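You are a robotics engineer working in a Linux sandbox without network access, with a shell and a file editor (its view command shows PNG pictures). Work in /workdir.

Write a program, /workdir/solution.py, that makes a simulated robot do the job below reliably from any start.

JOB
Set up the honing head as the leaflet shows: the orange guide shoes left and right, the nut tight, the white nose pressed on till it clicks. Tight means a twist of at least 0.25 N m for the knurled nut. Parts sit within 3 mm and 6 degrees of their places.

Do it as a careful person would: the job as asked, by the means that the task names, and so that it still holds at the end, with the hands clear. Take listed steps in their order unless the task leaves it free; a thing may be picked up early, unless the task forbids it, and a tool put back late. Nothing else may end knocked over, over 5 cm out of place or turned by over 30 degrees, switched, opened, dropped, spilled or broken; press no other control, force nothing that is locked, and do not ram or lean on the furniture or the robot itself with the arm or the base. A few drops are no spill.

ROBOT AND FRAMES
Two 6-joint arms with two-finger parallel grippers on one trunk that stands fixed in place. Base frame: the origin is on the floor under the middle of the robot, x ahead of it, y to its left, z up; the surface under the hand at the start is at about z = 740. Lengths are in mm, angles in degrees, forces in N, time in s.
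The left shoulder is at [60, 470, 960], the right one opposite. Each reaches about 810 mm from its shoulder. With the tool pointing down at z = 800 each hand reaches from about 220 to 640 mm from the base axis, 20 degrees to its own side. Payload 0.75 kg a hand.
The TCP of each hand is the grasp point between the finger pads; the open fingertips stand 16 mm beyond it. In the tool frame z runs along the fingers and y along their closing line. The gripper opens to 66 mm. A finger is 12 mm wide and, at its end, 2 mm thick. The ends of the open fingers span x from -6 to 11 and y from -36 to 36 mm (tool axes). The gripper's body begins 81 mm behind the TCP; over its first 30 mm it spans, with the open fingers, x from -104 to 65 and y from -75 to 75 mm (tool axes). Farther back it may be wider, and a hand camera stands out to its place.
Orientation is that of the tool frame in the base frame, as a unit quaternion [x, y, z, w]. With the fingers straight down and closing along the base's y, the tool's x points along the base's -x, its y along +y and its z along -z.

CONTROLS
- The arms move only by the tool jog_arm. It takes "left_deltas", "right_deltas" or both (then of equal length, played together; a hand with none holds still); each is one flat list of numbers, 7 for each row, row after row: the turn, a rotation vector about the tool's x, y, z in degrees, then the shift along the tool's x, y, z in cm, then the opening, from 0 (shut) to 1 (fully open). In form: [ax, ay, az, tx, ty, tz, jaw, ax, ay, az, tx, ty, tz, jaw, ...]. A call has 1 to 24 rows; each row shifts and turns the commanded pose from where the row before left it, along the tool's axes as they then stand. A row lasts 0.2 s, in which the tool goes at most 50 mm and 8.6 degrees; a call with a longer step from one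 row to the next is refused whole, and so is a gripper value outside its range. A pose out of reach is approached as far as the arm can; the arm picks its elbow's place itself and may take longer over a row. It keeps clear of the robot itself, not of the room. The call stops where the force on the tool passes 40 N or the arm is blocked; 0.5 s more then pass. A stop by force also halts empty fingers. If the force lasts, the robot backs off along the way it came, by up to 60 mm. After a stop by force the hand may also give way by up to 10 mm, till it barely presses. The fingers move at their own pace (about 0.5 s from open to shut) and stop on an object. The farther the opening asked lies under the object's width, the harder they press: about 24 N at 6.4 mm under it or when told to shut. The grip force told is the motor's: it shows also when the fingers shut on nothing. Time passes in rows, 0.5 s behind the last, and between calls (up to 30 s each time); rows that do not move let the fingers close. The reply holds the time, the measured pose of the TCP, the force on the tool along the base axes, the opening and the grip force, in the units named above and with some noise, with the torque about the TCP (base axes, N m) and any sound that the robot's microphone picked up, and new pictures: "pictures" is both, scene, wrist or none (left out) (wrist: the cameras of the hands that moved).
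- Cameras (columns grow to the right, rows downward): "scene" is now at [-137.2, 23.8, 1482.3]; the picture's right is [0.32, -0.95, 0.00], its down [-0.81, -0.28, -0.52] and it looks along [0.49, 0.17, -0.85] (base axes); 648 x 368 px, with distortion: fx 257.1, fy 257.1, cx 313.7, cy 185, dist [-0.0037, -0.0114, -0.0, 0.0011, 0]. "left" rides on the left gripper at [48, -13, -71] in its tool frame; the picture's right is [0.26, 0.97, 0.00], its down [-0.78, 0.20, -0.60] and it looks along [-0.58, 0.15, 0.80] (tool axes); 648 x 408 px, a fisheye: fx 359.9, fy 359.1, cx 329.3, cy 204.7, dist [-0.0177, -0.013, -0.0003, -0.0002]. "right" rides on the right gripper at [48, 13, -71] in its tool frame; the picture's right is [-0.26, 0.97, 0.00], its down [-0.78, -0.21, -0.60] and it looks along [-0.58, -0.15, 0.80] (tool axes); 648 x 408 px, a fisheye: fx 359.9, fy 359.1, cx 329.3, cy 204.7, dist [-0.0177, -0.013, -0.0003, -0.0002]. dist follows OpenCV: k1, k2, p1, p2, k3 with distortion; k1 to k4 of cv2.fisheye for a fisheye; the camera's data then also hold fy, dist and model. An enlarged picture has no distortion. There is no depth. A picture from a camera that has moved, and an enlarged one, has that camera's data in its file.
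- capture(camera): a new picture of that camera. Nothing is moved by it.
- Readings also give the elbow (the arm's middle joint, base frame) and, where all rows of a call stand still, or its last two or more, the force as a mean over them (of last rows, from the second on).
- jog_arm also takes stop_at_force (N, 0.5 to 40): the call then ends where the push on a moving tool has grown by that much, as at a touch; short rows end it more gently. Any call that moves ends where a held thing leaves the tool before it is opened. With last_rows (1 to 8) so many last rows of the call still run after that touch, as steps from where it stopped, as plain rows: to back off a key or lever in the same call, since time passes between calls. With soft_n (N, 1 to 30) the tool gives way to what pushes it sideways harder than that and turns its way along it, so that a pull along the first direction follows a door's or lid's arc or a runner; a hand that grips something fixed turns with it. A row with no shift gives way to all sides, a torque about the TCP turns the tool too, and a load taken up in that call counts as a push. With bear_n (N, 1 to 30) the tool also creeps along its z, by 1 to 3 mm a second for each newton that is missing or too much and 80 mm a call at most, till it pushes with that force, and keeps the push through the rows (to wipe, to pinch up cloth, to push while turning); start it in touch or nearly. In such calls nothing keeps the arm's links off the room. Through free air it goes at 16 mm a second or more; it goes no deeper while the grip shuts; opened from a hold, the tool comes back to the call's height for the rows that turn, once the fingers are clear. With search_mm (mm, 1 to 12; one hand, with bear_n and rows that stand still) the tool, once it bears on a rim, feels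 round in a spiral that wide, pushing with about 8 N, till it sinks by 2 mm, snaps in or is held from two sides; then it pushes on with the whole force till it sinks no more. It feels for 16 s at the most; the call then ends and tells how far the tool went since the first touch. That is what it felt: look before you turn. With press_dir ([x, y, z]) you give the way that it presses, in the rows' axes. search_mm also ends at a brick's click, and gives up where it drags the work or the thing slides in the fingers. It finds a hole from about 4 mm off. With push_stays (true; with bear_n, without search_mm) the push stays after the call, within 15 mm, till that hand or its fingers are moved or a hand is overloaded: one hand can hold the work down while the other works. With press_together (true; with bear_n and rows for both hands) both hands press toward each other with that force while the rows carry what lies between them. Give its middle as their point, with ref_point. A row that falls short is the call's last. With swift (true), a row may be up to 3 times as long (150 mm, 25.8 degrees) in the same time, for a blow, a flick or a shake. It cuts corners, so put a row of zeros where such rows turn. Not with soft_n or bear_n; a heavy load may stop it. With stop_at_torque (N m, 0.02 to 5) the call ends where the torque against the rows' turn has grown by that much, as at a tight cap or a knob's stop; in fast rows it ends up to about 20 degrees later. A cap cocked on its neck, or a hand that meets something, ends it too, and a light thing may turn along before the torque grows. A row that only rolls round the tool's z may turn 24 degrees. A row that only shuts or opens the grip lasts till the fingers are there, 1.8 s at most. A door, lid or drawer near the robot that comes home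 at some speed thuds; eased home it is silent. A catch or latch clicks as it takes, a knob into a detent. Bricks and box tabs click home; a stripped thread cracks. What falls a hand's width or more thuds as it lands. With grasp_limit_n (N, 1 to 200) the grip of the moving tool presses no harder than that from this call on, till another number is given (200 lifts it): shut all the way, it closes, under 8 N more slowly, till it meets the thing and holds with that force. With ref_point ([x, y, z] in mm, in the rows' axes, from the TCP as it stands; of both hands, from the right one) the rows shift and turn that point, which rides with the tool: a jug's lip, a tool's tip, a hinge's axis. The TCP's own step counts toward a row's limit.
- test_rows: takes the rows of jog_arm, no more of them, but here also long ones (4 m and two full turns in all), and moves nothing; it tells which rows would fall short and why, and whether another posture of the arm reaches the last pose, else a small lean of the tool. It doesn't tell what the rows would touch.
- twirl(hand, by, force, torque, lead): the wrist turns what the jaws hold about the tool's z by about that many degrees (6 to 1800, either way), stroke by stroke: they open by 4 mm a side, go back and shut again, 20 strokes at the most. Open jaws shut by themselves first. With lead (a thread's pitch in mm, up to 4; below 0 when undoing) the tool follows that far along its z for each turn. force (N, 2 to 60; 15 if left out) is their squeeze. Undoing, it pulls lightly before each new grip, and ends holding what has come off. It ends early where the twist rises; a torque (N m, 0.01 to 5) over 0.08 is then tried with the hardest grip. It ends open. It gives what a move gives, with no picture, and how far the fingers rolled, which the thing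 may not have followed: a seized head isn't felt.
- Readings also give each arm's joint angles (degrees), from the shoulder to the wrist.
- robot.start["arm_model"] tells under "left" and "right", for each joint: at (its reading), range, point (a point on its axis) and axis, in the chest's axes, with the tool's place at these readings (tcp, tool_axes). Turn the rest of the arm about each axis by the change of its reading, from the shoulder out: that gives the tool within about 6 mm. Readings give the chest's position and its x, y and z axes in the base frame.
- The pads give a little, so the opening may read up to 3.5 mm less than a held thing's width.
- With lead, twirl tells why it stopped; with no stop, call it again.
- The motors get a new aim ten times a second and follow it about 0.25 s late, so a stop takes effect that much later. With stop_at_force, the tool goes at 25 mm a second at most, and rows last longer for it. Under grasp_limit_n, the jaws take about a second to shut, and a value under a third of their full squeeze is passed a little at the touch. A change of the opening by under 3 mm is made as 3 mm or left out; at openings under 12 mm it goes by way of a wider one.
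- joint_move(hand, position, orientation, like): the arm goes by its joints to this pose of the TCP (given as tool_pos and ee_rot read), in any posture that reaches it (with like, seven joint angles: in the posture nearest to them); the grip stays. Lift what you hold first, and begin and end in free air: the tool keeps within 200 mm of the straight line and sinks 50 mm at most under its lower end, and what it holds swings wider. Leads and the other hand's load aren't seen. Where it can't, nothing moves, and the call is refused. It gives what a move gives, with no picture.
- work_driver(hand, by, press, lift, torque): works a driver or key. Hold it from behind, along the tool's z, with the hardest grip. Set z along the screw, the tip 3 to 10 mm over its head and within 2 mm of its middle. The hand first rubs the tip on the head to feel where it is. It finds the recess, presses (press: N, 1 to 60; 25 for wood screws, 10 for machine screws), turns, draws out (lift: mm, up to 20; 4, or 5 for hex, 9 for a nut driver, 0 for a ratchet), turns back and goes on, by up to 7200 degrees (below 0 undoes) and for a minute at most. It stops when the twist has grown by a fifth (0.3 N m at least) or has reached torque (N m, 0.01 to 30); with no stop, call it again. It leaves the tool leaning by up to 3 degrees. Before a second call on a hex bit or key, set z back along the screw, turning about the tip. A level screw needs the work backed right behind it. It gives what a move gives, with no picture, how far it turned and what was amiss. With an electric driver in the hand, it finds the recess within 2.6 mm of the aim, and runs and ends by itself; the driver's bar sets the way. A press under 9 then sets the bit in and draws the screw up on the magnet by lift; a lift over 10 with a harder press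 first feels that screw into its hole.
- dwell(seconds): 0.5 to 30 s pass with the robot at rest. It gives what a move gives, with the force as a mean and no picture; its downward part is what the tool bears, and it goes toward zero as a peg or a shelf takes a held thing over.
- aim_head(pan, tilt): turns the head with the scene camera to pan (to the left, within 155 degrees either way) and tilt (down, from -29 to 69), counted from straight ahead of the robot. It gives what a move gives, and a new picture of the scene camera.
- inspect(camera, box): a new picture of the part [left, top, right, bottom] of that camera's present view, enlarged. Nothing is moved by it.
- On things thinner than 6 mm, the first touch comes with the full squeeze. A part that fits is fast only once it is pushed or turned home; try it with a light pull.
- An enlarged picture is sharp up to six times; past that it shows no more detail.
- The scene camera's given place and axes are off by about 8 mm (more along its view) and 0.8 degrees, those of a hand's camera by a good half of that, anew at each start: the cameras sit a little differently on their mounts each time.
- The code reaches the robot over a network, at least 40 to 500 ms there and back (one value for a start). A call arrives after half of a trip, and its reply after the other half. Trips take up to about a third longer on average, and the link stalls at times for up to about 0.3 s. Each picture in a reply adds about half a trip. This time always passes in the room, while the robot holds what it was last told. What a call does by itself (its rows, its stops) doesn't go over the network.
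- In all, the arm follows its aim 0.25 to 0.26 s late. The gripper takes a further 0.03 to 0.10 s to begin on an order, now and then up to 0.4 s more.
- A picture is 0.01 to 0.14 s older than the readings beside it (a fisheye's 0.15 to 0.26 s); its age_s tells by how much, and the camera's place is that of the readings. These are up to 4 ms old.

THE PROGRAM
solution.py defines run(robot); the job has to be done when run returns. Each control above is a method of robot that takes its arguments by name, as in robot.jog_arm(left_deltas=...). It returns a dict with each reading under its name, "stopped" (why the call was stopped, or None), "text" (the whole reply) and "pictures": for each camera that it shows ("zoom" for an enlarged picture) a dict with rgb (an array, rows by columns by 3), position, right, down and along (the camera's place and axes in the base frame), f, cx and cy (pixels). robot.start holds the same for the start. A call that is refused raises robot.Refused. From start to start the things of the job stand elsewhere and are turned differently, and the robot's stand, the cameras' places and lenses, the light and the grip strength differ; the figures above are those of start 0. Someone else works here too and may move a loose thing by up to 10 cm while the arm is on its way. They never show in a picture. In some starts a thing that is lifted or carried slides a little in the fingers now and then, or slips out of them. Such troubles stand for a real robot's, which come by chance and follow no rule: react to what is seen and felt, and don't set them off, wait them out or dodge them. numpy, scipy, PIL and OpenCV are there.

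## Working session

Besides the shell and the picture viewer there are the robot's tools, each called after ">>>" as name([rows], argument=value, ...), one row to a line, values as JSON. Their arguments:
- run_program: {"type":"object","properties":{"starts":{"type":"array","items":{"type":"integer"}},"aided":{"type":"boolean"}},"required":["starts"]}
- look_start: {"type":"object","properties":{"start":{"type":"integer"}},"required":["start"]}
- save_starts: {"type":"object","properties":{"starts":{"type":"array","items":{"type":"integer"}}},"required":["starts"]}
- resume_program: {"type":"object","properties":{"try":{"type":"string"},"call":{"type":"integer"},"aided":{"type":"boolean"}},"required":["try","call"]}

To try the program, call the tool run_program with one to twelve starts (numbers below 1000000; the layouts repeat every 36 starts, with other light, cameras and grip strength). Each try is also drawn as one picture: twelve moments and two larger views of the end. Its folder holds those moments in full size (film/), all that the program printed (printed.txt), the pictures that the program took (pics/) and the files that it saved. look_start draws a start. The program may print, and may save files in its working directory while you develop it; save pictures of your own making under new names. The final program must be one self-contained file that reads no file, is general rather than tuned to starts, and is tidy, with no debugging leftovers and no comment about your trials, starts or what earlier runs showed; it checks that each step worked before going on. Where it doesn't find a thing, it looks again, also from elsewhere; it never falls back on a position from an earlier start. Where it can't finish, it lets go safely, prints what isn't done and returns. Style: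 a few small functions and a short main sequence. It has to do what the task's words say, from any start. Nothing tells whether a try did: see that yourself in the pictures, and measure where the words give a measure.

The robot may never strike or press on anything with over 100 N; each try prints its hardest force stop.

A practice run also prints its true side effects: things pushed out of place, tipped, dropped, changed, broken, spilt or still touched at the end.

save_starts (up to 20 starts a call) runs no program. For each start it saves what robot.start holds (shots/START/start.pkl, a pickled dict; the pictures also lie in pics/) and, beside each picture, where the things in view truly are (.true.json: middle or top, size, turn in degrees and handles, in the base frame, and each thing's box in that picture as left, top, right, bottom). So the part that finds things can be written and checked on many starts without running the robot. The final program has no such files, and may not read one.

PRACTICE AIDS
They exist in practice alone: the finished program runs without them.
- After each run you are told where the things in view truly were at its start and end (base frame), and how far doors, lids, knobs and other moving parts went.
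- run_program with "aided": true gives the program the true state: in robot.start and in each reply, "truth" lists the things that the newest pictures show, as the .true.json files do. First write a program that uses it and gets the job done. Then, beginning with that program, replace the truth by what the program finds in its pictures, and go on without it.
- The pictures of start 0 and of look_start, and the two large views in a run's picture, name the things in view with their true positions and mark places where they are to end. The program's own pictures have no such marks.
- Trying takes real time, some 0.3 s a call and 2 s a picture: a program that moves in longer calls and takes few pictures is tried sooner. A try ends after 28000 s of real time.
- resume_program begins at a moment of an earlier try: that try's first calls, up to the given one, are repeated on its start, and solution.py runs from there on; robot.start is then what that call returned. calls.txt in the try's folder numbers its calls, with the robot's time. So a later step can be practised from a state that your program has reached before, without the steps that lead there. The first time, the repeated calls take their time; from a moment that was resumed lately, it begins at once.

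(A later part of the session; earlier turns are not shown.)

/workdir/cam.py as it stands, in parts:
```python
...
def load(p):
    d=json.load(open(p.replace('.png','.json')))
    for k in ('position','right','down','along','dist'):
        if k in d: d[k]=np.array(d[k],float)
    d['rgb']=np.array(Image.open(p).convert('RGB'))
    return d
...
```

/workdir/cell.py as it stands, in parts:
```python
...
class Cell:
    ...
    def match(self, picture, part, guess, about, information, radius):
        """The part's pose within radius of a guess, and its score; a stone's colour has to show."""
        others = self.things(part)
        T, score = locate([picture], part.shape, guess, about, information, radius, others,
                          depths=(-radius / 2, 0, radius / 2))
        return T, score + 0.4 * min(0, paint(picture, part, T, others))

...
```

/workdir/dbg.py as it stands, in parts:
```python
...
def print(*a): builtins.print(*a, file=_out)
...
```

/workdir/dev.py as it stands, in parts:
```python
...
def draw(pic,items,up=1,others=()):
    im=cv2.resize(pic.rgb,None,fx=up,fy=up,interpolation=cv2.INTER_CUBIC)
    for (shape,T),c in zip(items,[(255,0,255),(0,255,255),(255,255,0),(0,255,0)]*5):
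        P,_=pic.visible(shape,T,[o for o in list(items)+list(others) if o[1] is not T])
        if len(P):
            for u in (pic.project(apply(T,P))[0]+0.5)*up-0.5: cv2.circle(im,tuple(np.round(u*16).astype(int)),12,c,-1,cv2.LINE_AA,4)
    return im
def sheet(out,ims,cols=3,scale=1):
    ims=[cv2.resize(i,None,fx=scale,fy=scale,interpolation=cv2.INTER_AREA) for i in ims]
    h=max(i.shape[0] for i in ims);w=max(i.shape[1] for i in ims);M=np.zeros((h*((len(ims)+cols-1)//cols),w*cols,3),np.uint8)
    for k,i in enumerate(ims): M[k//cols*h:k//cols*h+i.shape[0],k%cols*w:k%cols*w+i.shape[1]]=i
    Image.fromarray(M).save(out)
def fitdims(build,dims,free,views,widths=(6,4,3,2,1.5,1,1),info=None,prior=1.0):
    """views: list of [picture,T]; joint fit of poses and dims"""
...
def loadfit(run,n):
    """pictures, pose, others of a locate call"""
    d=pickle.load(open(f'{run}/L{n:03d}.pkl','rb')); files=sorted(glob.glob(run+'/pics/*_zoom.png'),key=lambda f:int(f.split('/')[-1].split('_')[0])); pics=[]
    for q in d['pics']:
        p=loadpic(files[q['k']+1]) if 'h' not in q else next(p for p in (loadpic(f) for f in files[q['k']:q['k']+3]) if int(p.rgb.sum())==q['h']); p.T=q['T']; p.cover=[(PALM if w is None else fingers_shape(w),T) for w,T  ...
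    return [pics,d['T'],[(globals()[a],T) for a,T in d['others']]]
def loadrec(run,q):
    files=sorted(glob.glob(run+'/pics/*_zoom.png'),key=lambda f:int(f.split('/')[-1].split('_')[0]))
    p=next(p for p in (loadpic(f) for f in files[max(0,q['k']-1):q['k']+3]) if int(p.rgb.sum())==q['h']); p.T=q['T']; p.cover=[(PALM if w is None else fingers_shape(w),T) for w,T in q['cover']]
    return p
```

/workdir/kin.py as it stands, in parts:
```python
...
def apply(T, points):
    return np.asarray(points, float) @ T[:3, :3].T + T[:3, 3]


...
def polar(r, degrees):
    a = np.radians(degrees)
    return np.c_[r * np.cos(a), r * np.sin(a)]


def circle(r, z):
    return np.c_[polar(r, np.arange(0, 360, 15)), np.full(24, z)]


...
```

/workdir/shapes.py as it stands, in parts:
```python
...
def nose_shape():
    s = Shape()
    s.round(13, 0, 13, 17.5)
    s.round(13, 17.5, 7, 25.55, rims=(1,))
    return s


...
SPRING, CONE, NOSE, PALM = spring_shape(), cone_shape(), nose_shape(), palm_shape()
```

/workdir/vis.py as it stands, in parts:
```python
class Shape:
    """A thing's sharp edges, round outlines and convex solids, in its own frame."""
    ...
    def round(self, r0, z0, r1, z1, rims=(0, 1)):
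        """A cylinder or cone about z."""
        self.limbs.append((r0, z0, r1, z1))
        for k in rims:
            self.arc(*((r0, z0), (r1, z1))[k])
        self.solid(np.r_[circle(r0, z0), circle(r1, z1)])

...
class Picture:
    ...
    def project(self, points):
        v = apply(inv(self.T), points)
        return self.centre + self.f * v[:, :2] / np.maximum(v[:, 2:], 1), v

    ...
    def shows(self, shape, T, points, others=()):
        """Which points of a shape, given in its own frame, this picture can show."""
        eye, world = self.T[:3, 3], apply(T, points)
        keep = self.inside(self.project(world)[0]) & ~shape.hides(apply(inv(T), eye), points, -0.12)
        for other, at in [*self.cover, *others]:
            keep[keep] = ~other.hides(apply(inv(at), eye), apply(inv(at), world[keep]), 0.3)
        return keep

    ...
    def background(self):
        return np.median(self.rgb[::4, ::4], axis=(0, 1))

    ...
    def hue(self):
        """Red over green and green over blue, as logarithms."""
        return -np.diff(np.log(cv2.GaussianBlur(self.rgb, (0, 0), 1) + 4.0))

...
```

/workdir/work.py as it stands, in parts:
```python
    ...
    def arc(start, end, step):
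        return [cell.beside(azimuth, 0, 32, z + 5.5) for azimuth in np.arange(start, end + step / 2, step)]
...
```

```bash
cd /workdir && cat v/b3.py v/bench.py v/b1.py dev.py off.py; ls v/cache | head -80; ls runs | tail -20; grep -n "<spot\|>find\|<find\|FORCED\|MOUNT\|Giving" runs/028_start2/log.txt | head -120
```

```text
exec(open('/workdir/dev.py').read())
src=open('/workdir/part.py').read()
a=src.index('    starts = [start for attitude'); b=src.index('    starts = sorted(starts')
exec(src[:a]+'    starts = STARTS\n'+src[b:])
import time
cv2.setNumThreads(1)
C=pickle.load(open('v/cases.pkl','rb')); parts=make_parts(); k=int(sys.argv[1]); sel=sys.argv[2]
C=[c for c in C if (sel=='stone')==(not parts[c['k']].round)] if sel in('stone','round') else [c for c in C if c['id'] in sel.split(',')]
if k==0: print([(p.name,p.shape.usual) for p in parts[:1]+parts[6:]])
for c in C[k::2]:
    part=parts[c['k']]; part.home=c['home'] if c['k'] not in (7,8) else dict(c['others'])['HOLDER']@shift(y=HOLES[8-c['k']],z=4)@spin(89); picture=loadrec(c['run'],c['q']); others=[(globals()[a],T) for a,T in c['others']]
    t=time.process_time(); STARTS=pickle.load(open(f"v/cache/{c['id']}.pkl",'rb'))
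    T,s=spot(picture,part,c['place'],others)
    if T is None: print(c['id'],part.name[:5],'None'); continue
    print(c['id'],part.name[:5],f"{s:.2f} p{paint(picture,part,T,others):.1f} n{len(picture.visible(part.shape,T,others)[0])} "+('NEG' if c['truth'] is None else f"err {size(apply(T,part.shape.middle)-c['truth']):.0f}")+f" lean {lean(T):.0f}",f'{time.process_time()-t:.0f}s',flush=True)
    cv2.imwrite(f"v/cache/{c['id']}.jpg",draw(picture,[(part.shape,T)],others=others)[...,::-1])
exec(open('/workdir/dev.py').read())
import os
NAMES={'black ring':'lower keeper ring','stone':'honing stone','guide shoe':'guide shoe','spring':'spring','feed cone':'cone','nut':'nut','nose':'nose','red ring':'upper keeper'}
def cases():
    exec(open('/workdir/part.py').read(),globals())
    parts=make_parts(); out=[]
    for s in (1,2,4,7):
        run=f'runs/026_start{s}'
        for i,d in enumerate(pickle.load(open(run+'/drops.pkl','rb'))):
            part=parts[d['k']]
            known=[(p.shape,T) for p,T in zip(parts,d['poses']) if T is not None]
            others=[('STAND',d['stand']),('RACK',d['rack']),('HOLDER',d['holder'])]+[(next(k for k,v in globals().items() if v is a),T) for a,T in known]
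            tr=[np.array(x['centre']) for x in d['truth'] if NAMES[part.name] in x['name']]
            tr=[c for c in tr if all(size(c-apply(T,a.middle))>8 for a,T in known)]
            tr=min(tr,key=lambda c:size((c-d['at'][:3,3])[:2])) if tr else None
            for j in (0,1): out.append(dict(id=f'{s}.{i}.{j}',run=run,q=d['pics'][j],k=d['k'],place=np.r_[tr[:2]+[8,-6] if tr is not None else d['at'][:2,3],TABLE],home=None,others=others,truth=tr))
    T0={0:{82:(584,-225,777),**{n:(621,-111,757) for n in (113,117,121,123,127,129,141,147,153)},115:None,119:None},
        5:{74:(328,-18,770),195:(330,-19,749),203:(333,-17,748),205:(333,-17,748)},
        7:{12:(356,292,746),33:None,34:None,35:None,36:(538,57,847),134:(352,-96,770),136:None,137:(352,-96,770),141:(352,-96,770),143:None,146:(352,-96,770),148:None},
        9:{36:(351,54,772),38:None,39:(351,54,772),41:None,93:(275,33,749),131:(353,52,772),154:None,156:None,157:None,159:None,161:None,203:(356,52,770),205:None,206:(356,52,770),208:None,210:(356,52,770),213:(356,52,770),222:None}}
    for s,tr in T0.items():
        run=f'runs/027_start{s}'
        for n,c in tr.items():
            d=pickle.load(open(f'{run}/S{n:03d}.pkl','rb'))
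            out.append(dict(id=f'{s}S{n}',run=run,q=d['pics'][0],k=d['k'],place=d['place'],home=d['home'],others=d['others'],truth=None if c is None else np.array(c,float)))
    return out
if __name__=='__main__':
    C=cases(); pickle.dump(C,open('v/cases.pkl','wb')); print(len(C),sum(c['truth'] is None for c in C))
# cache the starts
exec(open('/workdir/dev.py').read())
exec(open('/workdir/part.py').read())
cv2.setNumThreads(1)
C=pickle.load(open('v/cases.pkl','rb')); parts=make_parts(); k=int(sys.argv[1])
for c in C[k::2]:
    part=parts[c['k']]; picture=loadrec(c['run'],c['q'])
    starts=[s for a in part.attitudes() for s in candidates(picture,part.shape,part.resting(a,c['place']+[0,0,4]),np.eye(3,2),56)]
    pickle.dump(starts,open(f"v/cache/{c['id']}.pkl",'wb'))
import json,glob,pickle,sys
from PIL import Image
for f in ('kin.py','vis.py','shapes.py'): exec(open('/workdir/'+f).read())
np.set_printoptions(precision=2,suppress=True,linewidth=200)
def loadpic(p):
    d=json.load(open(p.replace('.png','.json')));d['rgb']=np.array(Image.open(p).convert('RGB'));return Picture(d)
def draw(pic,items,up=1,others=()):
    im=cv2.resize(pic.rgb,None,fx=up,fy=up,interpolation=cv2.INTER_CUBIC)
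    for (shape,T),c in zip(items,[(255,0,255),(0,255,255),(255,255,0),(0,255,0)]*5):
        P,_=pic.visible(shape,T,[o for o in list(items)+list(others) if o[1] is not T])
        if len(P):
            for u in (pic.project(apply(T,P))[0]+0.5)*up-0.5: cv2.circle(im,tuple(np.round(u*16).astype(int)),12,c,-1,cv2.LINE_AA,4)
    return im
def sheet(out,ims,cols=3,scale=1):
    ims=[cv2.resize(i,None,fx=scale,fy=scale,interpolation=cv2.INTER_AREA) for i in ims]
    h=max(i.shape[0] for i in ims);w=max(i.shape[1] for i in ims);M=np.zeros((h*((len(ims)+cols-1)//cols),w*cols,3),np.uint8)
    for k,i in enumerate(ims): M[k//cols*h:k//cols*h+i.shape[0],k%cols*w:k%cols*w+i.shape[1]]=i
    Image.fromarray(M).save(out)
def fitdims(build,dims,free,views,widths=(6,4,3,2,1.5,1,1),info=None,prior=1.0):
    """views: list of [picture,T]; joint fit of poses and dims"""
    dims=dict(dims);info=belief(30,10) if info is None else info
    for width in widths:
      for it in range(2):
        n=len(free)+6*len(views);H=np.zeros((n,n));g=np.zeros(n);H[:len(free),:len(free)]=np.eye(len(free))/prior**2;sc=[]
        for i,(pic,T) in enumerate(views):
            kw=getattr(pic,'kw',{})
            if i==0 or kw: S=build(**{**dims,**kw});Sd=[build(**{**dims,**kw,k:dims[k]+0.004}) for k in free]
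            eye=apply(inv(T),pic.T[:3,3]);P,t=S.edges(eye);W=apply(T,P)
            keep=pic.inside(pic.project(W)[0])&~S.hides(eye,P,-0.12)
            for o,at in pic.cover: keep&=~o.hides(apply(inv(at),pic.T[:3,3]),apply(inv(at),W),0.3)
            D=[(s.edges(eye)[0][keep]-P[keep])/0.004@T[:3,:3].T if len(s.edges(eye)[0])==len(P) else 0*P[keep] for s in Sd]
            W=W[keep];px,v=pic.project(W);N=pic.normals(W,t[keep]@T[:3,:3].T);miss,st=pic.steps(px,N,int(2.5*width)+4)
            like=st*np.exp(-.5*(miss/width)**2);sh=like/(like.sum(1,keepdims=True)+.15)
            sl=(np.c_[N,-(N*v[:,:2]).sum(1)/v[:,2]]*pic.f/v[:,2:])@pic.T[:3,:3].T
            J=np.c_[np.array([(d*sl).sum(1) for d in D]).reshape(len(free),len(W)).T,sl,np.cross(W-T[:3,3],sl)]
            ix=np.r_[np.arange(len(free)),len(free)+6*i+np.arange(6)]
            H[np.ix_(ix,ix)]+=(J.T*sh.sum(1))@J/width**2;g[ix]+=J.T@(sh*miss).sum(1)/width**2
            H[np.ix_(ix[-6:],ix[-6:])]+=info
            sc.append((st*np.exp(-.5*(miss/1.5)**2)).max(1).mean())
        x=np.linalg.solve(H,g)*1.3
        for k,d in zip(free,x): dims[k]+=d
        for i,v in enumerate(views): v[1]=twist(x[len(free)+6*i:][:6],v[1][:3,3])@v[1]
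    print({k:round(float(v),2) for k,v in dims.items()},np.array(sc))
    return dims
def fitmulti(build,dims,free,groups,widths=(4,3,2,1.5,1,1,1),prior=1.0,its=2):
    """groups: list of [pictures,T,others]; one pose for each group"""
    dims=dict(dims);info=belief(30,10);nf=len(free)
    for width in widths:
      for it in range(its):
        n=nf+6*len(groups);H=np.zeros((n,n));g=np.zeros(n);H[:nf,:nf]=np.eye(nf)/prior**2;sc=[]
        S=build(**dims);Sd=[build(**{**dims,k:dims[k]+0.002}) for k in free]
        for i,(pics,T,others) in enumerate(groups):
          ix=np.r_[np.arange(nf),nf+6*i+np.arange(6)];H[np.ix_(ix[-6:],ix[-6:])]+=info
          for pic in pics:
            eye=apply(inv(T),pic.T[:3,3]);P,t=S.edges(eye);W=apply(T,P)
            keep=pic.inside(pic.project(W)[0])&~S.hides(eye,P,-0.12)
            for o,at in [*pic.cover,*others]: keep&=~o.hides(apply(inv(at),pic.T[:3,3]),apply(inv(at),W),0.3)
            D=[(s.edges(eye)[0][keep]-P[keep])/0.002@T[:3,:3].T if len(s.edges(eye)[0])==len(P) else 0*P[keep] for s in Sd]
            W=W[keep];px,v=pic.project(W);N=pic.normals(W,t[keep]@T[:3,:3].T);miss,st=pic.steps(px,N,int(2.5*width)+4)
            like=st*np.exp(-.5*(miss/width)**2);sh=like/(like.sum(1,keepdims=True)+.15)
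            sl=(np.c_[N,-(N*v[:,:2]).sum(1)/v[:,2]]*pic.f/v[:,2:])@pic.T[:3,:3].T
            J=np.c_[np.array([(d*sl).sum(1) for d in D]).reshape(nf,len(W)).T,sl,np.cross(W-T[:3,3],sl)]
            H[np.ix_(ix,ix)]+=(J.T*sh.sum(1))@J/width**2;g[ix]+=J.T@(sh*miss).sum(1)/width**2
            sc.append((st*np.exp(-.5*(miss/1.5)**2)).max(1).mean())
        x=np.linalg.solve(H,g)*1.3
        for k,d in zip(free,x): dims[k]+=d
        for i,v in enumerate(groups): v[1]=twist(x[nf+6*i:][:6],v[1][:3,3])@v[1]
    print({k:round(float(v),2) for k,v in dims.items()},np.array(sc))
    return dims
def loadfit(run,n):
    """pictures, pose, others of a locate call"""
    d=pickle.load(open(f'{run}/L{n:03d}.pkl','rb')); files=sorted(glob.glob(run+'/pics/*_zoom.png'),key=lambda f:int(f.split('/')[-1].split('_')[0])); pics=[]
    for q in d['pics']:
        p=loadpic(files[q['k']+1]) if 'h' not in q else next(p for p in (loadpic(f) for f in files[q['k']:q['k']+3]) if int(p.rgb.sum())==q['h']); p.T=q['T']; p.cover=[(PALM if w is None else fingers_shape(w),T) for w,T in q['cover']]; pics.append(p)
    return [pics,d['T'],[(globals()[a],T) for a,T in d['others']]]
def loadrec(run,q):
    files=sorted(glob.glob(run+'/pics/*_zoom.png'),key=lambda f:int(f.split('/')[-1].split('_')[0]))
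    p=next(p for p in (loadpic(f) for f in files[max(0,q['k']-1):q['k']+3]) if int(p.rgb.sum())==q['h']); p.T=q['T']; p.cover=[(PALM if w is None else fingers_shape(w),T) for w,T in q['cover']]
    return p
exec(open('/workdir/dev.py').read())
for f in ('arm.py','part.py','cell.py','work.py'): exec(compile(open('/workdir/'+f).read(),f,'exec'))
import time
class Fake:
    def __init__(s,k): s.start=pickle.load(open(f'/workdir/shots/{k}/start.pkl','rb'))
def fake_cell(k):
    cell=Cell(Fake(k)); cell.stand=shift(550,50,TABLE); cell.rack=shift(580,-200.5,TABLE); cell.holder=shift(620,240,TABLE)
    t=json.load(open(glob.glob(f'/workdir/shots/{k}/**/*scene*.true.json',recursive=True)[0])); t=t if isinstance(t,list) else t['things']
    P=cell.parts
    for p,y in zip(P[1:7],POCKETS[::-1]): p.pose=p.home=cell.rack@shift(y=y,z=4)
    for p,y in zip(P[7:9],HOLES[::-1]): p.pose=p.home=cell.holder@shift(y=y,z=4)@spin(89)
    for i,n in ((0,'lower keeper'),(9,'upper keeper'),(10,'nut'),(11,'nose')):
        x=[x for x in t if n in x['name']]
        P[i].pose=shift(*x[0]['centre'][:2],TABLE) if x else None
    return cell
0S113.jpg
0S113.pkl
0S115.jpg
0S115.pkl
0S117.jpg
0S117.pkl
0S119.jpg
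0S119.pkl
0S121.jpg
0S121.pkl
0S123.jpg
0S123.pkl
0S127.jpg
0S127.pkl
0S129.jpg
0S129.pkl
0S141.jpg
0S141.pkl
0S147.jpg
0S147.pkl
0S153.jpg
0S153.pkl
0S82.jpg
0S82.pkl
1.0.0.jpg
1.0.0.pkl
1.0.1.jpg
1.0.1.pkl
1.1.0.jpg
1.1.0.pkl
1.1.1.jpg
1.1.1.pkl
1.2.0.jpg
1.2.0.pkl
1.2.1.jpg
1.2.1.pkl
1.3.0.jpg
1.3.0.pkl
1.3.1.jpg
1.3.1.pkl
1.4.0.jpg
1.4.0.pkl
1.4.1.jpg
1.4.1.pkl
1.5.0.jpg
1.5.0.pkl
1.5.1.jpg
1.5.1.pkl
1.6.0.jpg
1.6.0.pkl
1.6.1.jpg
1.6.1.pkl
1.7.0.jpg
1.7.0.pkl
1.7.1.jpg
1.7.1.pkl
2.0.0.jpg
2.0.0.pkl
2.0.1.jpg
2.0.1.pkl
2.1.0.jpg
2.1.0.pkl
2.1.1.jpg
2.1.1.pkl
2.2.0.jpg
2.2.0.pkl
2.2.1.jpg
2.2.1.pkl
2.3.0.jpg
2.3.0.pkl
2.3.1.jpg
2.3.1.pkl
2.4.0.jpg
2.4.0.pkl
2.4.1.jpg
2.4.1.pkl
2.5.0.jpg
2.5.0.pkl
2.5.1.jpg
2.5.1.pkl
023_start5
024_start0
024_start3
024_start7
025_start0
025_start3
025_start5
025_start7
026_start1
026_start2
026_start4
026_start7
027_start0
027_start5
027_start7
027_start9
028_start2
028_start3
028_start6
028_start8
20:MOUNT black ring 18
44:FORCED drop of black ring #38 at [380. 169. 784.]
53:>find #45 black ring [382.23 166.87 786.44]
60:<spot #52 S12 place [389. 188. 740.] sure 0.80 at [384. 172. 747.] lean 0 30s
61:<find #52 True [383.63 171.99 747.16] lean 0 32s
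96:FORCED drop of black ring #77 at [559.  41. 890.]
110:>find #87 black ring [559.35  42.29 890.43]
119:<spot #96 S24 place [655.  50. 740.] sure 0.56 at [608.  71. 760.] lean 75 21s
126:<spot #103 S25 place [374. 161. 740.] sure 0.04 at [419. 178. 765.] lean 98 20s
133:<spot #110 S26 place [559.  42. 740.] sure 0.46 at [618.  58. 760.] lean 90 15s
137:<spot #114 S27 place [560.  44. 852.] sure 0.77 at [562.  43. 851.] lean 19 25s
138:<find #114 True [562.19  43.48 850.8 ] lean 19 84s
265:MOUNT spring 208
291:FORCED drop of spring #230 at [626. 258. 795.]
300:>find #237 spring [626.37 258.07 795.76]
308:<spot #245 S56 place [626. 258. 740.] sure 0.70 at [627. 260. 777.] lean 2 15s
309:<find #245 True [626.83 260.   776.79] lean 2 16s
337:FORCED drop of spring #268 at [624. 259. 797.]
375:>find #301 spring [355.58 -21.86 762.56]
385:<spot #311 S62 place [354. -23. 740.] sure 0.65 at [353. -19. 766.] lean 1 17s
393:<spot #319 S64 place [650. 262. 740.] sure 0.36 at [631. 302. 759.] lean 43 15s
401:<spot #327 S65 place [354. -23. 740.] sure 0.66 at [357. -25. 767.] lean 4 17s
410:<spot #336 S67 place [650. 262. 740.] sure 0.24 at [619. 257. 772.] lean 32 13s
411:<find #336 True [357.21 -24.93 767.07] lean 4 63s
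424:>find #346 spring [363.83 -24.01 755.18]
434:<spot #356 S70 place [354. -23. 740.] sure 0.67 at [353. -23. 766.] lean 1 17s
442:<spot #364 S72 place [650. 261. 740.] sure 0.37 at [631. 302. 760.] lean 43 15s
447:<spot #369 S73 place [354. -23. 740.] sure 0.66 at [356. -21. 772.] lean 1 16s
453:<spot #375 S75 place [650. 261. 740.] sure 0.27 at [624. 259. 774.] lean 18 14s
454:<find #375 True [353.32 -23.28 766.15] lean 1 64s
535:MOUNT feed cone 432
563:FORCED drop of feed cone #456 at [626. 215. 793.]
572:>find #463 feed cone [625.26 215.77 792.35]
580:<spot #471 S97 place [625. 216. 740.] sure 0.78 at [629. 216. 779.] lean 1 11s
581:<find #471 True [629.03 215.82 779.04] lean 1 12s
624:FORCED drop of feed cone #504 at [559.  44. 913.]
642:MOUNT red ring 517
668:FORCED drop of red ring #539 at [550. 209. 784.]
677:>find #546 red ring [550.03 209.15 783.73]
687:<spot #556 S114 place [541. 208. 740.] sure 0.81 at [550. 208. 747.] lean 1 19s
688:<find #556 True [549.76 207.66 747.07] lean 1 20s
735:FORCED drop of red ring #593 at [561.  45. 893.]
776:>find #618 red ring [384.37 -40.05 744.97]
783:<spot #625 S135 place [375.  -4. 740.] sure 0.36 at [381.   4. 766.] lean 84 23s
788:<spot #630 S136 place [541. 200. 740.] sure 0.39 at [597. 234. 772.] lean 69 20s
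792:<spot #634 S137 place [671.  52. 740.] sure 0.50 at [757. -48. 758.] lean 65 21s
797:<spot #639 S138 place [384. -40. 740.] sure 0.41 at [381. -20. 778.] lean 96 17s
805:<spot #647 S139 place [375.  -4. 740.] sure 0.47 at [387.   6. 772.] lean 85 16s
812:<spot #654 S140 place [541. 200. 740.] sure 0.23 at [599. 174. 777.] lean 76 16s
820:<spot #662 S141 place [671.  52. 740.] sure 0.17 at [614.  46. 773.] lean 51 17s
827:<spot #669 S142 place [384. -40. 740.] sure 0.46 at [385.   3. 768.] lean 72 18s
828:<find #669 True [757.37 -47.86 758.49] lean 65 151s
834:>find #673 red ring [757.37 -47.86 758.49]
841:<spot #680 S143 place [671.  52. 740.] sure 0.41 at [742.   8. 758.] lean 41 17s
845:<spot #684 S144 place [541. 200. 740.] sure 0.68 at [591. 232. 788.] lean 65 18s
852:<spot #691 S145 place [375.  -4. 740.] sure 0.47 at [385. -17. 779.] lean 84 18s
860:<spot #699 S146 place [757. -48. 740.] sure 0.71 at [820.  42. 759.] lean 70 17s
861:<find #699 True [819.88  41.91 758.93] lean 70 72s
867:>find #703 red ring [819.88  41.91 758.93]
874:<spot #710 S147 place [671.  52. 740.] sure 0.40 at [727. -41. 755.] lean 48 17s
881:<spot #717 S148 place [541. 200. 740.] sure 0.20 at [603. 214. 783.] lean 89 16s
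889:<spot #725 S149 place [375.  -4. 740.] sure 0.38 at [381.   3. 768.] lean 99 18s
893:<spot #729 S150 place [671.  52. 740.] sure 0.18 at [620.  93. 771.] lean 75 15s
898:<spot #734 S151 place [541. 200. 740.] sure 0.64 at [591. 235. 775.] lean 57 15s
903:<spot #739 S152 place [375.  -4. 740.] sure 0.44 at [384.  -3. 762.] lean 100 17s
904:<find #739 True [591.18 235.05 775.  ] lean 57 99s
917:>find #749 red ring [591.18 235.05 775.  ]
927:<spot #759 S155 place [541. 200. 740.] sure 0.28 at [599. 215. 760.] lean 84 15s
934:<spot #766 S156 place [671.  52. 740.] sure 0.35 at [704.  -8. 766.] lean 46 17s
938:<spot #770 S157 place [375.  -4. 740.] sure 0.47 at [386.   4. 766.] lean 85 16s
946:<spot #778 S159 place [591. 235. 740.] sure 0.36 at [602. 215. 766.] lean 81 13s
953:<spot #785 S160 place [541. 200. 740.] sure 0.51 at [589. 237. 766.] lean 58 15s
958:<spot #790 S161 place [671.  52. 740.] sure 0.18 at [613.  55. 767.] lean 58 16s
966:<spot #798 S162 place [375.  -4. 740.] sure 0.39 at [387.  -7. 761.] lean 88 15s
974:<spot #806 S164 place [591. 235. 740.] sure 0.42 at [605. 242. 795.] lean 92 14s
975:<find #806 True [589.32 236.68 766.33] lean 58 123s
987:>find #815 red ring [589.32 236.68 766.33]
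997:<spot #825 S167 place [541. 200. 740.] sure 0.36 at [600. 237. 774.] lean 73 16s
1001:<spot #829 S168 place [671.  52. 740.] sure 0.52 at [730. -44. 753.] lean 34 17s
1006:<spot #834 S169 place [375.  -4. 740.] sure 0.37 at [379.   0. 761.] lean 80 16s
1012:<spot #840 S171 place [589. 237. 740.] sure 0.34 at [627. 222. 769.] lean 22 14s
1019:<spot #847 S172 place [541. 200. 740.] sure 0.31 at [595. 234. 780.] lean 70 15s
1027:<spot #855 S173 place [671.  52. 740.] sure 0.17 at [613.  44. 772.] lean 52 15s
1034:<spot #862 S174 place [375.  -4. 740.] sure 0.38 at [381.   5. 765.] lean 104 17s
1043:<spot #871 S176 place [589. 237. 740.] sure 0.46 at [605. 259. 797.] lean 92 15s
1044:<find #871 True [730.22 -43.99 753.13] lean 34 127s
1050:>find #875 red ring [730.22 -43.99 753.13]
1060:<spot #885 S177 place [671.  52. 740.] sure 0.34 at [735.   8. 761.] lean 42 16s
1064:<spot #889 S178 place [541. 200. 740.] sure 0.44 at [598. 239. 782.] lean 71 15s
1071:<spot #896 S179 place [376.  -4. 740.] sure 0.42 at [380. -10. 770.] lean 95 17s
1079:<spot #904 S180 place [730. -44. 740.] sure 0.77 at [780. -16. 771.] lean 83 16s
1080:<find #904 True [780.47 -15.7  771.46] lean 83 66s
1086:Giving up on red ring the red ring can't be put in its place
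1087:MOUNT nut 908
1107:FORCED drop of nut #924 at [523. -87. 784.]
1116:>find #931 nut [522.21 -87.09 786.08]
1123:<spot #938 S184 place [514. -89. 740.] sure 0.80 at [523. -93. 748.] lean 1 16s
1124:<find #938 True [523.07 -93.47 747.93] lean 1 17s
1170:>find #973 nut [383.3  -18.75 746.46]
1177:<spot #980 S191 place [378. -24. 740.] sure 0.67 at [385. -18. 756.] lean 28 14s
1184:<spot #987 S192 place [514. -93. 740.] sure 0.62 at [564. -97. 783.] lean 118 13s
1189:<spot #992 S193 place [378. -24. 740.] sure 0.64 at [383. -18. 755.] lean 28 14s
1194:<spot #997 S194 place [514. -93. 740.] sure 0.63 at [538. -31. 753.] lean 54 13s
1195:<find #997 True [385.11 -17.92 755.69] lean 28 56s
1273:FORCED drop of nut #1056 at [380. -20. 929.]
1291:>find #1069 nut [557.91  42.91 924.77]
1300:<spot #1078 S212 place [482. 111. 740.] sure 0.62 at [513.  93. 777.] lean 67 16s
1305:<spot #1083 S213 place [514. -92. 740.] sure 0.59 at [ 562. -137.  776.] lean 56 16s
1313:<spot #1091 S214 place [390. -12. 740.] sure 0.77 at [403. -21. 760.] lean 89 15s
1314:<find #1091 True [402.53 -21.39 759.82] lean 89 50s
1595:>find #1259 nut [380.54 -17.63 759.72]
1605:<spot #1269 S311 place [374. -14. 740.] sure 0.78 at [376. -19. 753.] lean 88 16s
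1606:<find #1269 True [375.93 -18.72 752.71] lean 88 18s
1867:>find #1422 nut [380.82 -18.95 759.72]
1874:<spot #1429 S403 place [375. -14. 740.] sure 0.77 at [377. -21. 760.] lean 91 15s
1875:<find #1429 True [376.73 -20.79 760.39] lean 89 17s
1998:>find #1508 nut [380.68 -16.3  801.27]
2005:<spot #1515 S439 place [350. -20. 740.] sure 0.79 at [341. -23. 747.] lean 1 15s
2006:<find #1515 True [341.   -23.37 747.33] lean 1 18s
2064:>find #1560 nut [380.82 -20.87 746.46]
```

```bash
cd /workdir && grep -n "<spot\|>find\|<find\|FORCED\|MOUNT\|Giving\|At the" runs/028_start3/log.txt | head -150; ls runs/028_start3 | grep -v "^[LS][0-9]"
```

```text
19:MOUNT black ring 17
49:FORCED drop of black ring #41 at [543. 180. 870.]
53:At the black ring: forced.
59:>find #48 black ring [542.33 179.19 869.85]
66:<spot #55 S13 place [536. 176. 740.] sure 0.84 at [547. 176. 747.] lean 0 33s
67:<find #55 True [546.69 175.61 747.24] lean 0 34s
144:FORCED drop of black ring #110 at [543.  39. 824.]
147:At the black ring: forced.
170:MOUNT spring 129
197:FORCED drop of spring #152 at [613. 252. 797.]
200:At the spring: forced.
206:>find #159 spring [613.3  252.24 797.27]
214:<spot #167 S39 place [613. 252. 740.] sure 0.72 at [614. 253. 778.] lean 1 13s
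215:<find #167 True [613.79 253.17 777.62] lean 1 14s
275:FORCED drop of spring #210 at [543.  38. 897.]
278:At the spring: forced.
284:>find #217 spring [543.37  37.96 896.23]
294:<spot #227 S54 place [638. 255. 740.] sure 0.28 at [616. 280. 760.] lean 42 15s
298:<spot #231 S55 place [543.  38. 740.] sure 0.24 at [510.   1. 761.] lean 58 14s
301:<spot #234 S56 place [543.  39. 852.] sure 0.33 at [521.  52. 845.] lean 81 16s
305:<spot #238 S58 place [638. 255. 740.] sure 0.27 at [615. 248. 771.] lean 32 13s
309:<spot #242 S59 place [543.  38. 740.] sure 0.30 at [505.  48. 782.] lean 51 15s
313:<spot #246 S60 place [543.  39. 852.] sure 0.33 at [526.  61. 871.] lean 64 17s
314:<find #246 False [543.37  37.96 896.23] lean 2 92s
316:MOUNT feed cone 246
345:FORCED drop of feed cone #271 at [617. 208. 809.]
348:At the feed cone: forced.
354:>find #278 feed cone [618.3  207.79 811.94]
362:<spot #286 S66 place [618. 208. 740.] sure 0.78 at [615. 206. 778.] lean 0 12s
363:<find #286 True [615.41 205.77 778.05] lean 0 13s
423:FORCED drop of feed cone #330 at [542.  38. 908.]
426:At the feed cone: forced.
441:MOUNT red ring 343
469:FORCED drop of red ring #365 at [545.  41. 927.]
472:At the red ring: forced.
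486:>find #377 red ring [545.26  41.87 925.9 ]
495:<spot #386 S92 place [664.  45. 740.] sure 0.71 at [745. -30. 759.] lean 70 19s
496:<find #386 True [745.19 -30.06 759.18] lean 70 21s
497:At the red ring: the hands can't get at the red ring.
502:>find #390 red ring [745.19 -30.06 759.18]
509:<spot #397 S93 place [664.  45. 740.] sure 0.71 at [654. -69. 764.] lean 85 20s
510:<find #397 True [654.44 -68.55 763.98] lean 85 21s
511:At the red ring: the hands can't get at the red ring.
516:>find #401 red ring [654.44 -68.55 763.98]
523:<spot #408 S94 place [663.  45. 740.] sure 0.71 at [745. -29. 759.] lean 70 20s
524:<find #408 True [745.42 -29.48 758.77] lean 70 21s
525:At the red ring: the hands can't get at the red ring.
530:>find #412 red ring [745.42 -29.48 758.77]
537:<spot #419 S95 place [664.  45. 740.] sure 0.69 at [693. -14. 761.] lean 65 19s
538:<find #419 True [693.47 -13.72 761.29] lean 65 20s
539:At the red ring: the hands can't get at the red ring.
544:>find #423 red ring [693.47 -13.72 761.29]
551:<spot #430 S96 place [664.  45. 740.] sure 0.71 at [654. -67. 766.] lean 93 19s
552:<find #430 True [654.37 -66.53 766.17] lean 87 21s
553:At the red ring: the hands can't get at the red ring.
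558:>find #434 red ring [654.37 -66.53 766.17]
565:<spot #441 S97 place [664.  45. 740.] sure 0.65 at [697. -16. 761.] lean 65 19s
572:<spot #448 S98 place [410. 204. 740.] sure 0.05 at [396. 259. 775.] lean 77 17s
577:<spot #453 S99 place [654. -67. 740.] sure 0.53 at [702. -20. 775.] lean 72 18s
582:<spot #458 S100 place [410. 204. 740.] sure 0.04 at [470. 262. 767.] lean 85 17s
583:<find #458 True [696.6  -15.84 761.49] lean 65 74s
584:At the red ring: the hands can't get at the red ring.
589:>find #462 red ring [696.6  -15.84 761.49]
596:<spot #469 S101 place [664.  45. 740.] sure 0.67 at [697. -18. 760.] lean 65 19s
603:<spot #476 S102 place [410. 204. 740.] sure 0.05 at [410. 259. 772.] lean 87 17s
611:<spot #484 S103 place [697. -16. 740.] sure 0.64 at [646. -37. 761.] lean 46 19s
616:<spot #489 S104 place [410. 204. 740.] sure 0.04 at [408. 244. 759.] lean 79 16s
617:<find #489 True [697.02 -17.8  759.55] lean 65 71s
618:At the red ring: the hands can't get at the red ring.
623:Giving up on red ring the red ring can't be put in its place
624:MOUNT nut 493
650:FORCED drop of nut #513 at [411.   2. 868.]
654:At the nut: forced.
660:>find #520 nut [410.86   1.53 868.68]
667:<spot #527 S109 place [436.  -3. 740.] sure 0.80 at [476. -11. 746.] lean 1 17s
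668:<find #527 True [476.45 -11.44 745.92] lean 1 19s
688:FORCED drop of nut #542 at [477. -10. 781.]
691:At the nut: forced.
697:>find #549 nut [478.36 -11.01 782.99]
704:<spot #556 S113 place [436.  -4. 740.] sure 0.80 at [477. -12. 749.] lean 1 17s
705:<find #556 True [477.43 -11.67 749.01] lean 1 18s
753:At the nut: the nut isn't seen over the stand.
781:>find #615 nut [356.17 -22.68 746.46]
791:<spot #625 S127 place [376. -11. 740.] sure 0.79 at [356. -21. 748.] lean 1 20s
792:<find #625 True [356.05 -20.66 747.84] lean 1 21s
845:At the nut: the nut isn't seen over the stand.
876:>find #692 nut [356.25 -21.83 746.46]
883:<spot #699 S141 place [375.  -9. 740.] sure 0.79 at [356. -20. 748.] lean 1 14s
884:<find #699 True [356.33 -19.58 748.39] lean 1 15s
916:At the nut: the nut isn't seen in the fingers.
922:>find #720 nut [354.69 -20.25 785.73]
929:<spot #727 S157 place [315. -30. 740.] sure 0.81 at [320. -30. 746.] lean 1 15s
930:<find #727 True [319.51 -29.92 746.17] lean 1 17s
979:At the nut: the nut isn't seen over the stand.
1011:>find #791 nut [356.72 -20.85 746.46]
1018:<spot #798 S171 place [375.  -9. 740.] sure 0.79 at [354. -19. 744.] lean 1 15s
1019:<find #798 True [354.48 -19.2  744.18] lean 1 16s
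1067:At the nut: the nut isn't seen over the stand.
1105:>find #867 nut [356.21 -21.54 746.46]
1115:<spot #877 S185 place [374.  -8. 740.] sure 0.79 at [354. -14. 748.] lean 1 15s
1116:<find #877 True [353.85 -14.49 747.51] lean 1 16s
1168:At the nut: the nut isn't seen over the stand.
1196:Giving up on nut the nut can't be put in its place
1197:MOUNT nose 940
1226:FORCED drop of nose #963 at [427. -98. 784.]
1229:At the nose: forced.
1235:>find #970 nose [427.79 -98.77 783.44]
1245:<spot #980 S203 place [ 412. -106.  740.] sure 0.95 at [ 415. -107.  748.] lean 179 6s
1246:<find #980 True [ 415.26 -107.33  748.02] lean 179 7s
1351:At the nose: the nose isn't seen in the fingers.
1356:FORCED drop of nose #1042 at [430. -92. 906.]
1364:>find #1048 nose [422.97 -95.9  789.53]
1374:<spot #1058 S246 place [ 407. -192.  740.] sure 0.07 at [ 465. -130.  747.] lean 86 6s
1382:<spot #1066 S247 place [471.  19. 740.] sure 0.81 at [472.  20. 755.] lean 90 7s
1383:<find #1066 True [471.63  20.41 755.18] lean 90 15s
1517:At the nose: the nose isn't seen over the stand.
1548:>find #1188 nose [431.17 -97.14 752.77]
1555:<spot #1195 S278 place [426. -96. 740.] sure 0.93 at [433. -98. 748.] lean 179 6s
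1556:<find #1195 True [432.69 -97.7  747.84] lean 179 8s
1593:At the nose: there is no free place for the nose.
1607:>find #1227 nose [432.73 -92.47 781.88]
1617:<spot #1237 S294 place [428. -94. 740.] sure 0.94 at [435. -95. 748.] lean 179 6s
1618:<find #1237 True [434.76 -95.02 748.01] lean 179 8s
1656:At the nose: there is no free place for the nose.
1669:>find #1269 nose [427.45 -92.56 781.76]
1676:<spot #1276 S310 place [425. -93. 740.] sure 0.93 at [432. -95. 748.] lean 179 7s
1677:<find #1276 True [432.   -94.89 748.13] lean 179 8s
1779:At the nose: the nose isn't seen in the fingers.
1802:>find #1351 nose [381.13  78.21 752.77]
1812:<spot #1361 S354 place [378.  79. 740.] sure 0.97 at [381.  78. 753.] lean 180 6s
1813:<find #1361 True [380.81  78.06 752.91] lean 180 8s
1836:At the nose: there is no free place for the nose.
1849:>find #1389 nose [382.16  82.77 792.25]
1856:<spot #1396 S359 place [382.  79. 740.] sure 0.97 at [384.  80. 753.] lean 180 7s
1857:<find #1396 True [384.46  79.6  753.06] lean 180 8s
1882:At the nose: there is no free place for the nose.
1895:Giving up on nose the nose can't be put in its place
calls.txt
ck_done0.pkl
ck_done7.pkl
ck_done8.pkl
film
film.png
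log.txt
pics
printed.txt
solution.py
```

```bash
cd /workdir && cat > v/h1.py <<'EOF'
exec(open('/workdir/dev.py').read())
import re
CORE={'BLACK':circle(27.4,5),'RED':circle(21,5),'NUT':circle(16,6.5),'NOSE':np.r_[circle(9,9)[::2],circle(3,20)[::2]]}
for run in ['runs/027_start0','runs/027_start5','runs/027_start7','runs/027_start9','runs/028_start2','runs/028_start3','runs/028_start6','runs/028_start8']:
    got={}
    for l in open(run+'/log.txt'):
        m=re.match(r'  L(\d+) (\w+) s=([\d.]+)',l)
        if m and m[2] in CORE and float(m[3])>0.62: got.setdefault(m[2],[]).append(int(m[1]))
    for name,ns in got.items():
        rows=[]
        for n in ns[::max(1,len(ns)//5)]:
            pics,T,others=loadfit(run,n); p=pics[0]
            P=CORE[name]; P=P[p.shows(Shape(),T,P,others)]
            if len(P)<4: continue
            u,v=p.project(apply(T,P))[0].round().astype(int).T
            h=p.hue[v,u]; b=np.log((p.rgb[v,u].mean(1)+4)/(p.background.mean()+4))
            rows.append(f"{np.median(h,0)}±{h.std(0).max():.2f} b{np.median(b):.2f}±{b.std():.2f}")
        print(run[-7:],name,' | '.join(rows), 'bg',p.background, -np.diff(np.log(p.background+4)))
EOF
python3 v/h1.py
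```

```text
_start0 BLACK [-0.01 -0.06]±0.02 b-1.00±0.35 | [-0.02 -0.08]±0.02 b-0.89±0.28 | [-0.02 -0.07]±0.03 b-0.78±0.17 | [-0.02 -0.07]±0.04 b-0.74±0.27 | [-0.01 -0.07]±0.03 b-0.70±0.24 bg [122. 123. 132.] [-0.01 -0.07]
_start5 BLACK [ 0.   -0.03]±0.02 b-1.03±0.37 | [-0.01 -0.03]±0.03 b-1.07±0.41 | [ 0.   -0.02]±0.02 b-0.80±0.20 | [ 0.   -0.02]±0.04 b-0.77±0.44 | [ 0.   -0.02]±0.02 b-0.73±0.24 bg [93. 94. 97.] [-0.01 -0.03]
_start7 BLACK [ 0.03 -0.02]±0.02 b-1.00±0.19 | [ 0.03 -0.02]±0.02 b-0.92±0.17 | [0. 0.]±0.03 b-0.97±0.34 | [ 0.03 -0.02]±0.03 b-0.77±0.21 | [ 0.03 -0.01]±0.03 b-0.85±0.26 bg [117. 114. 114.] [ 0.03 -0.  ]
_start7 RED [1.18 0.25]±0.03 b-0.48±0.06 | [1.15 0.23]±0.05 b-0.26±0.14 | [1.15 0.23]±0.07 b-0.44±0.12 | [1.12 0.23]±0.07 b-0.38±0.10 | [1.11 0.22]±0.06 b-0.34±0.05 bg [135. 112. 105.] [0.18 0.06]
_start7 NUT [0.24 0.91]±0.13 b-0.43±0.36 | [0.25 0.88]±0.07 b-0.47±0.24 | [0.25 0.93]±0.17 b-0.29±0.34 | [0.24 0.88]±0.18 b-0.42±0.56 | [0.25 0.92]±0.19 b-0.30±0.50 | [0.23 0.9 ]±0.14 b-0.29±0.42 bg [139. 135. 133.] [0.03 0.01]
_start7 NOSE [0.03 0.09]±0.01 b0.41±0.19 | [0.04 0.1 ]±0.01 b0.01±0.19 | [0.05 0.07]±0.01 b0.43±0.20 | [0.06 0.09]±0.01 b0.38±0.18 | [0.03 0.09]±0.01 b-0.02±0.05 bg [130. 130. 127.] [-0.    0.02]
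_start9 BLACK [0.03 0.01]±0.02 b-1.12±0.37 | [0.03 0.03]±0.02 b-0.98±0.41 | [0.02 0.02]±0.02 b-0.93±0.17 | [0.03 0.02]±0.03 b-0.86±0.33 | [0.03 0.  ]±0.03 b-0.82±0.46 bg [81. 79. 79.] [ 0.02 -0.  ]
_start9 RED [1.13 0.26]±0.02 b-0.35±0.09 | [1.12 0.26]±0.07 b-0.22±0.14 | [1.13 0.28]±0.07 b-0.45±0.16 | [1.13 0.26]±0.06 b-0.36±0.12 | [1.14 0.27]±0.06 b-0.28±0.07 bg [99. 79. 71.] [0.22 0.1 ]
_start9 NUT [0.23 0.97]±0.13 b-0.22±0.36 | [0.25 1.01]±0.14 b-0.41±0.40 | [0.25 0.97]±0.08 b-0.36±0.24 | [0.26 0.96]±0.13 b-0.18±0.32 | [0.26 0.94]±0.13 b-0.09±0.40 bg [95. 76. 50.] [0.21 0.39]
_start9 NOSE [0.07 0.11]±0.00 b0.42±0.17 | [0.08 0.12]±0.01 b-0.00±0.24 | [0.04 0.11]±0.01 b0.41±0.19 | [0.06 0.12]±0.01 b0.26±0.16 | [0.06 0.11]±0.01 b0.06±0.04 | [0.06 0.12]±0.01 b0.33±0.16 | [0.06 0.11]±0.01 b0.07±0.04 bg [135. 129. 124.] [0.04 0.04]
_start2 BLACK [ 0.   -0.01]±0.02 b-1.06±0.42 | [0. 0.]±0.03 b-1.14±0.52 | [ 0.01 -0.01]±0.03 b-1.03±0.28 | [ 0.01 -0.03]±0.04 b-1.07±0.36 | [ 0.   -0.01]±0.03 b-0.79±0.29 | [0. 0.]±0.05 b-0.80±0.38 bg [75. 75. 76.] [-0.   -0.01]
_start2 RED [1.2  0.27]±0.03 b-0.46±0.02 | [1.21 0.27]±0.03 b-0.37±0.03 | [1.15 0.26]±0.05 b-0.25±0.09 | [1.22 0.28]±0.02 b-0.47±0.03 | [1.2  0.27]±0.03 b-0.38±0.03 | [1.16 0.25]±0.06 b-0.26±0.09 | [1.17 0.27]±0.05 b-0.41±0.08 | [1.18 0.26]±0.05 b-0.46±0.11 | [1.2  0.25]±0.33 b-0.67±0.45 bg [114. 114. 113.] [-0.    0.01]
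_start2 NUT [0.24 0.92]±0.17 b-0.02±0.49 | [0.26 0.89]±0.16 b-0.31±0.37 | [0.25 0.97]±0.15 b-0.41±0.35 | [0.22 0.9 ]±0.23 b-0.14±0.50 | [0.22 0.93]±0.11 b-0.50±0.39 | [0.24 0.96]±0.13 b-0.57±0.42 bg [90. 91. 85.] [-0.01  0.07]
_start2 NOSE [0.03 0.07]±0.01 b0.45±0.21 | [0.03 0.07]±0.01 b0.25±0.10 | [0.03 0.07]±0.01 b0.18±0.18 | [0.03 0.07]±0.01 b0.04±0.24 | [0.03 0.08]±0.01 b0.48±0.11 | [0.02 0.04]±0.03 b-0.03±0.46 bg [104. 103. 101.] [0.01 0.02]
_start3 BLACK [-0.06 -0.08]±0.03 b-1.03±0.17 | [-0.08 -0.1 ]±0.04 b-0.87±0.18 | [-0.06 -0.07]±0.03 b-1.09±0.28 | [-0.07 -0.1 ]±0.03 b-1.10±0.30 | [-0.06 -0.06]±0.04 b-0.97±0.17 | [-0.05 -0.07]±0.04 b-0.80±0.26 | [-0.05 -0.1 ]±0.04 b-0.80±0.39 bg [76. 81. 89.] [-0.06 -0.09]
_start3 RED [1.1  0.22]±0.02 b-0.38±0.10 | [1.07 0.2 ]±0.03 b-0.40±0.10 | [1.05 0.18]±0.06 b-0.25±0.12 | [1.06 0.18]±0.06 b-0.29±0.11 bg [117. 104. 107.] [ 0.11 -0.03]
_start3 NUT [0.19 0.87]±0.08 b-0.51±0.31 | [0.19 0.86]±0.11 b-0.52±0.42 | [0.19 0.87]±0.12 b-0.34±0.26 | [0.18 0.86]±0.16 b-0.61±0.42 | [0.19 0.89]±0.24 b-0.35±0.30 bg [136. 143. 145.] [-0.05 -0.01]
_start3 NOSE [-0.01  0.08]±0.01 b0.30±0.20 | [-0.01  0.08]±0.01 b0.49±0.09 | [-0.03  0.01]±0.02 b0.54±0.27 | [-0.04 -0.  ]±0.01 b0.27±0.19 | [-0.05 -0.01]±0.01 b-0.19±0.03 | [-0.04 -0.02]±0.01 b-0.10±0.27 bg [121.  126.5 128. ] [-0.04 -0.01]
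_start6 BLACK [ 0.   -0.08]±0.04 b-1.27±0.34 | [ 0.  -0.1]±0.04 b-1.09±0.27 | [ 0.01 -0.08]±0.04 b-1.02±0.20 | [ 0.01 -0.07]±0.04 b-0.89±0.25 | [ 0.   -0.08]±0.06 b-0.94±0.42 bg [77. 78. 83.] [-0.01 -0.06]
_start8 BLACK [ 0.   -0.03]±0.02 b-1.07±0.42 | [ 0.   -0.02]±0.03 b-1.08±0.51 | [ 0.   -0.02]±0.02 b-0.87±0.21 | [ 0.   -0.04]±0.03 b-0.86±0.34 | [ 0.   -0.03]±0.03 b-0.82±0.41 bg [89. 90. 94.] [-0.01 -0.04]
```

```bash
cd /workdir && cat > v/n1.py <<'EOF'
exec(open('/workdir/dev.py').read())
def build(r1,d,r2):
    s=nose_shape(); s.arc(r1,0); 
    s.points=np.r_[s.points, np.c_[polar(r2,np.arange(0,360,10)),np.zeros(36)+0*d]]; s.tangents=np.r_[s.tangents,np.c_[polar(1,np.arange(0,360,10)+90),np.zeros(36)]]
    return s
views=[];ims=[]
for n in (354,359):
    d=pickle.load(open(f'runs/028_start3/S{n}.pkl','rb')); p=loadrec('runs/028_start3',d['pics'][0]); views.append([p,d['T']])
dims=fitdims(build,dict(r1=6.3,d=0,r2=5),['r1','r2'],views,widths=(2,1.5,1,1))
for p,T in views:
    c=p.project(apply(T,[[0,0,10]]))[0][0].astype(int)
    ims.append(cv2.resize(p.rgb,None,fx=4,fy=4,interpolation=cv2.INTER_CUBIC)[4*c[1]-250:4*c[1]+250,4*c[0]-250:4*c[0]+250])
    ims.append(draw(p,[(build(**dims),T)],4)[4*c[1]-250:4*c[1]+250,4*c[0]-250:4*c[0]+250])
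    for P in (circle(2.5,0),circle(10,0),circle(13,9)):
        P=P[p.shows(NOSE,T,P)]; u,v=p.project(apply(T,P))[0].round().astype(int).T
        print(np.log((p.rgb[v,u].mean(1)+4)/(p.background.mean()+4)))
sheet('v/m.png',ims,2)
EOF
python3 v/n1.py
```

```text
{'r1': 6.44, 'd': 0.0, 'r2': 5.08} [0.89 0.9 ]
[-1.06 -1.41 -1.35 -1.24 -0.98 -0.87 -0.78 -0.74 -0.75 -0.87 -0.79 -0.82 -0.77 -0.78 -0.71 -0.69 -0.68 -0.67 -0.67 -0.68 -0.73 -0.76 -0.8  -1.02]
[0.38 0.38 0.38 0.38 0.36 0.38 0.36 0.35 0.35 0.34 0.34 0.34 0.34 0.35 0.36 0.38 0.37 0.38 0.37 0.38 0.38 0.39 0.39 0.39]
[ 0.06 -0.03 -0.05 -0.07 -0.04  0.    0.    0.01  0.02  0.08 -0.07 -0.08]
[-0.59 -0.59 -0.62 -0.62 -0.67 -0.73 -0.7  -0.71 -0.64 -0.63 -0.53 -0.48 -0.41 -0.36 -0.35 -0.46 -0.46 -0.41 -0.45 -0.46 -0.5  -0.51 -0.57 -0.57]
[0.39 0.39 0.39 0.4  0.41 0.4  0.43 0.44 0.43 0.43 0.43 0.44 0.44 0.44 0.42 0.42 0.4  0.39 0.39 0.39 0.38 0.37 0.37 0.37]
[ 0.1   0.08  0.04  0.01 -0.02 -0.07 -0.05 -0.02  0.    0.07  0.16 -0.2 ]
```

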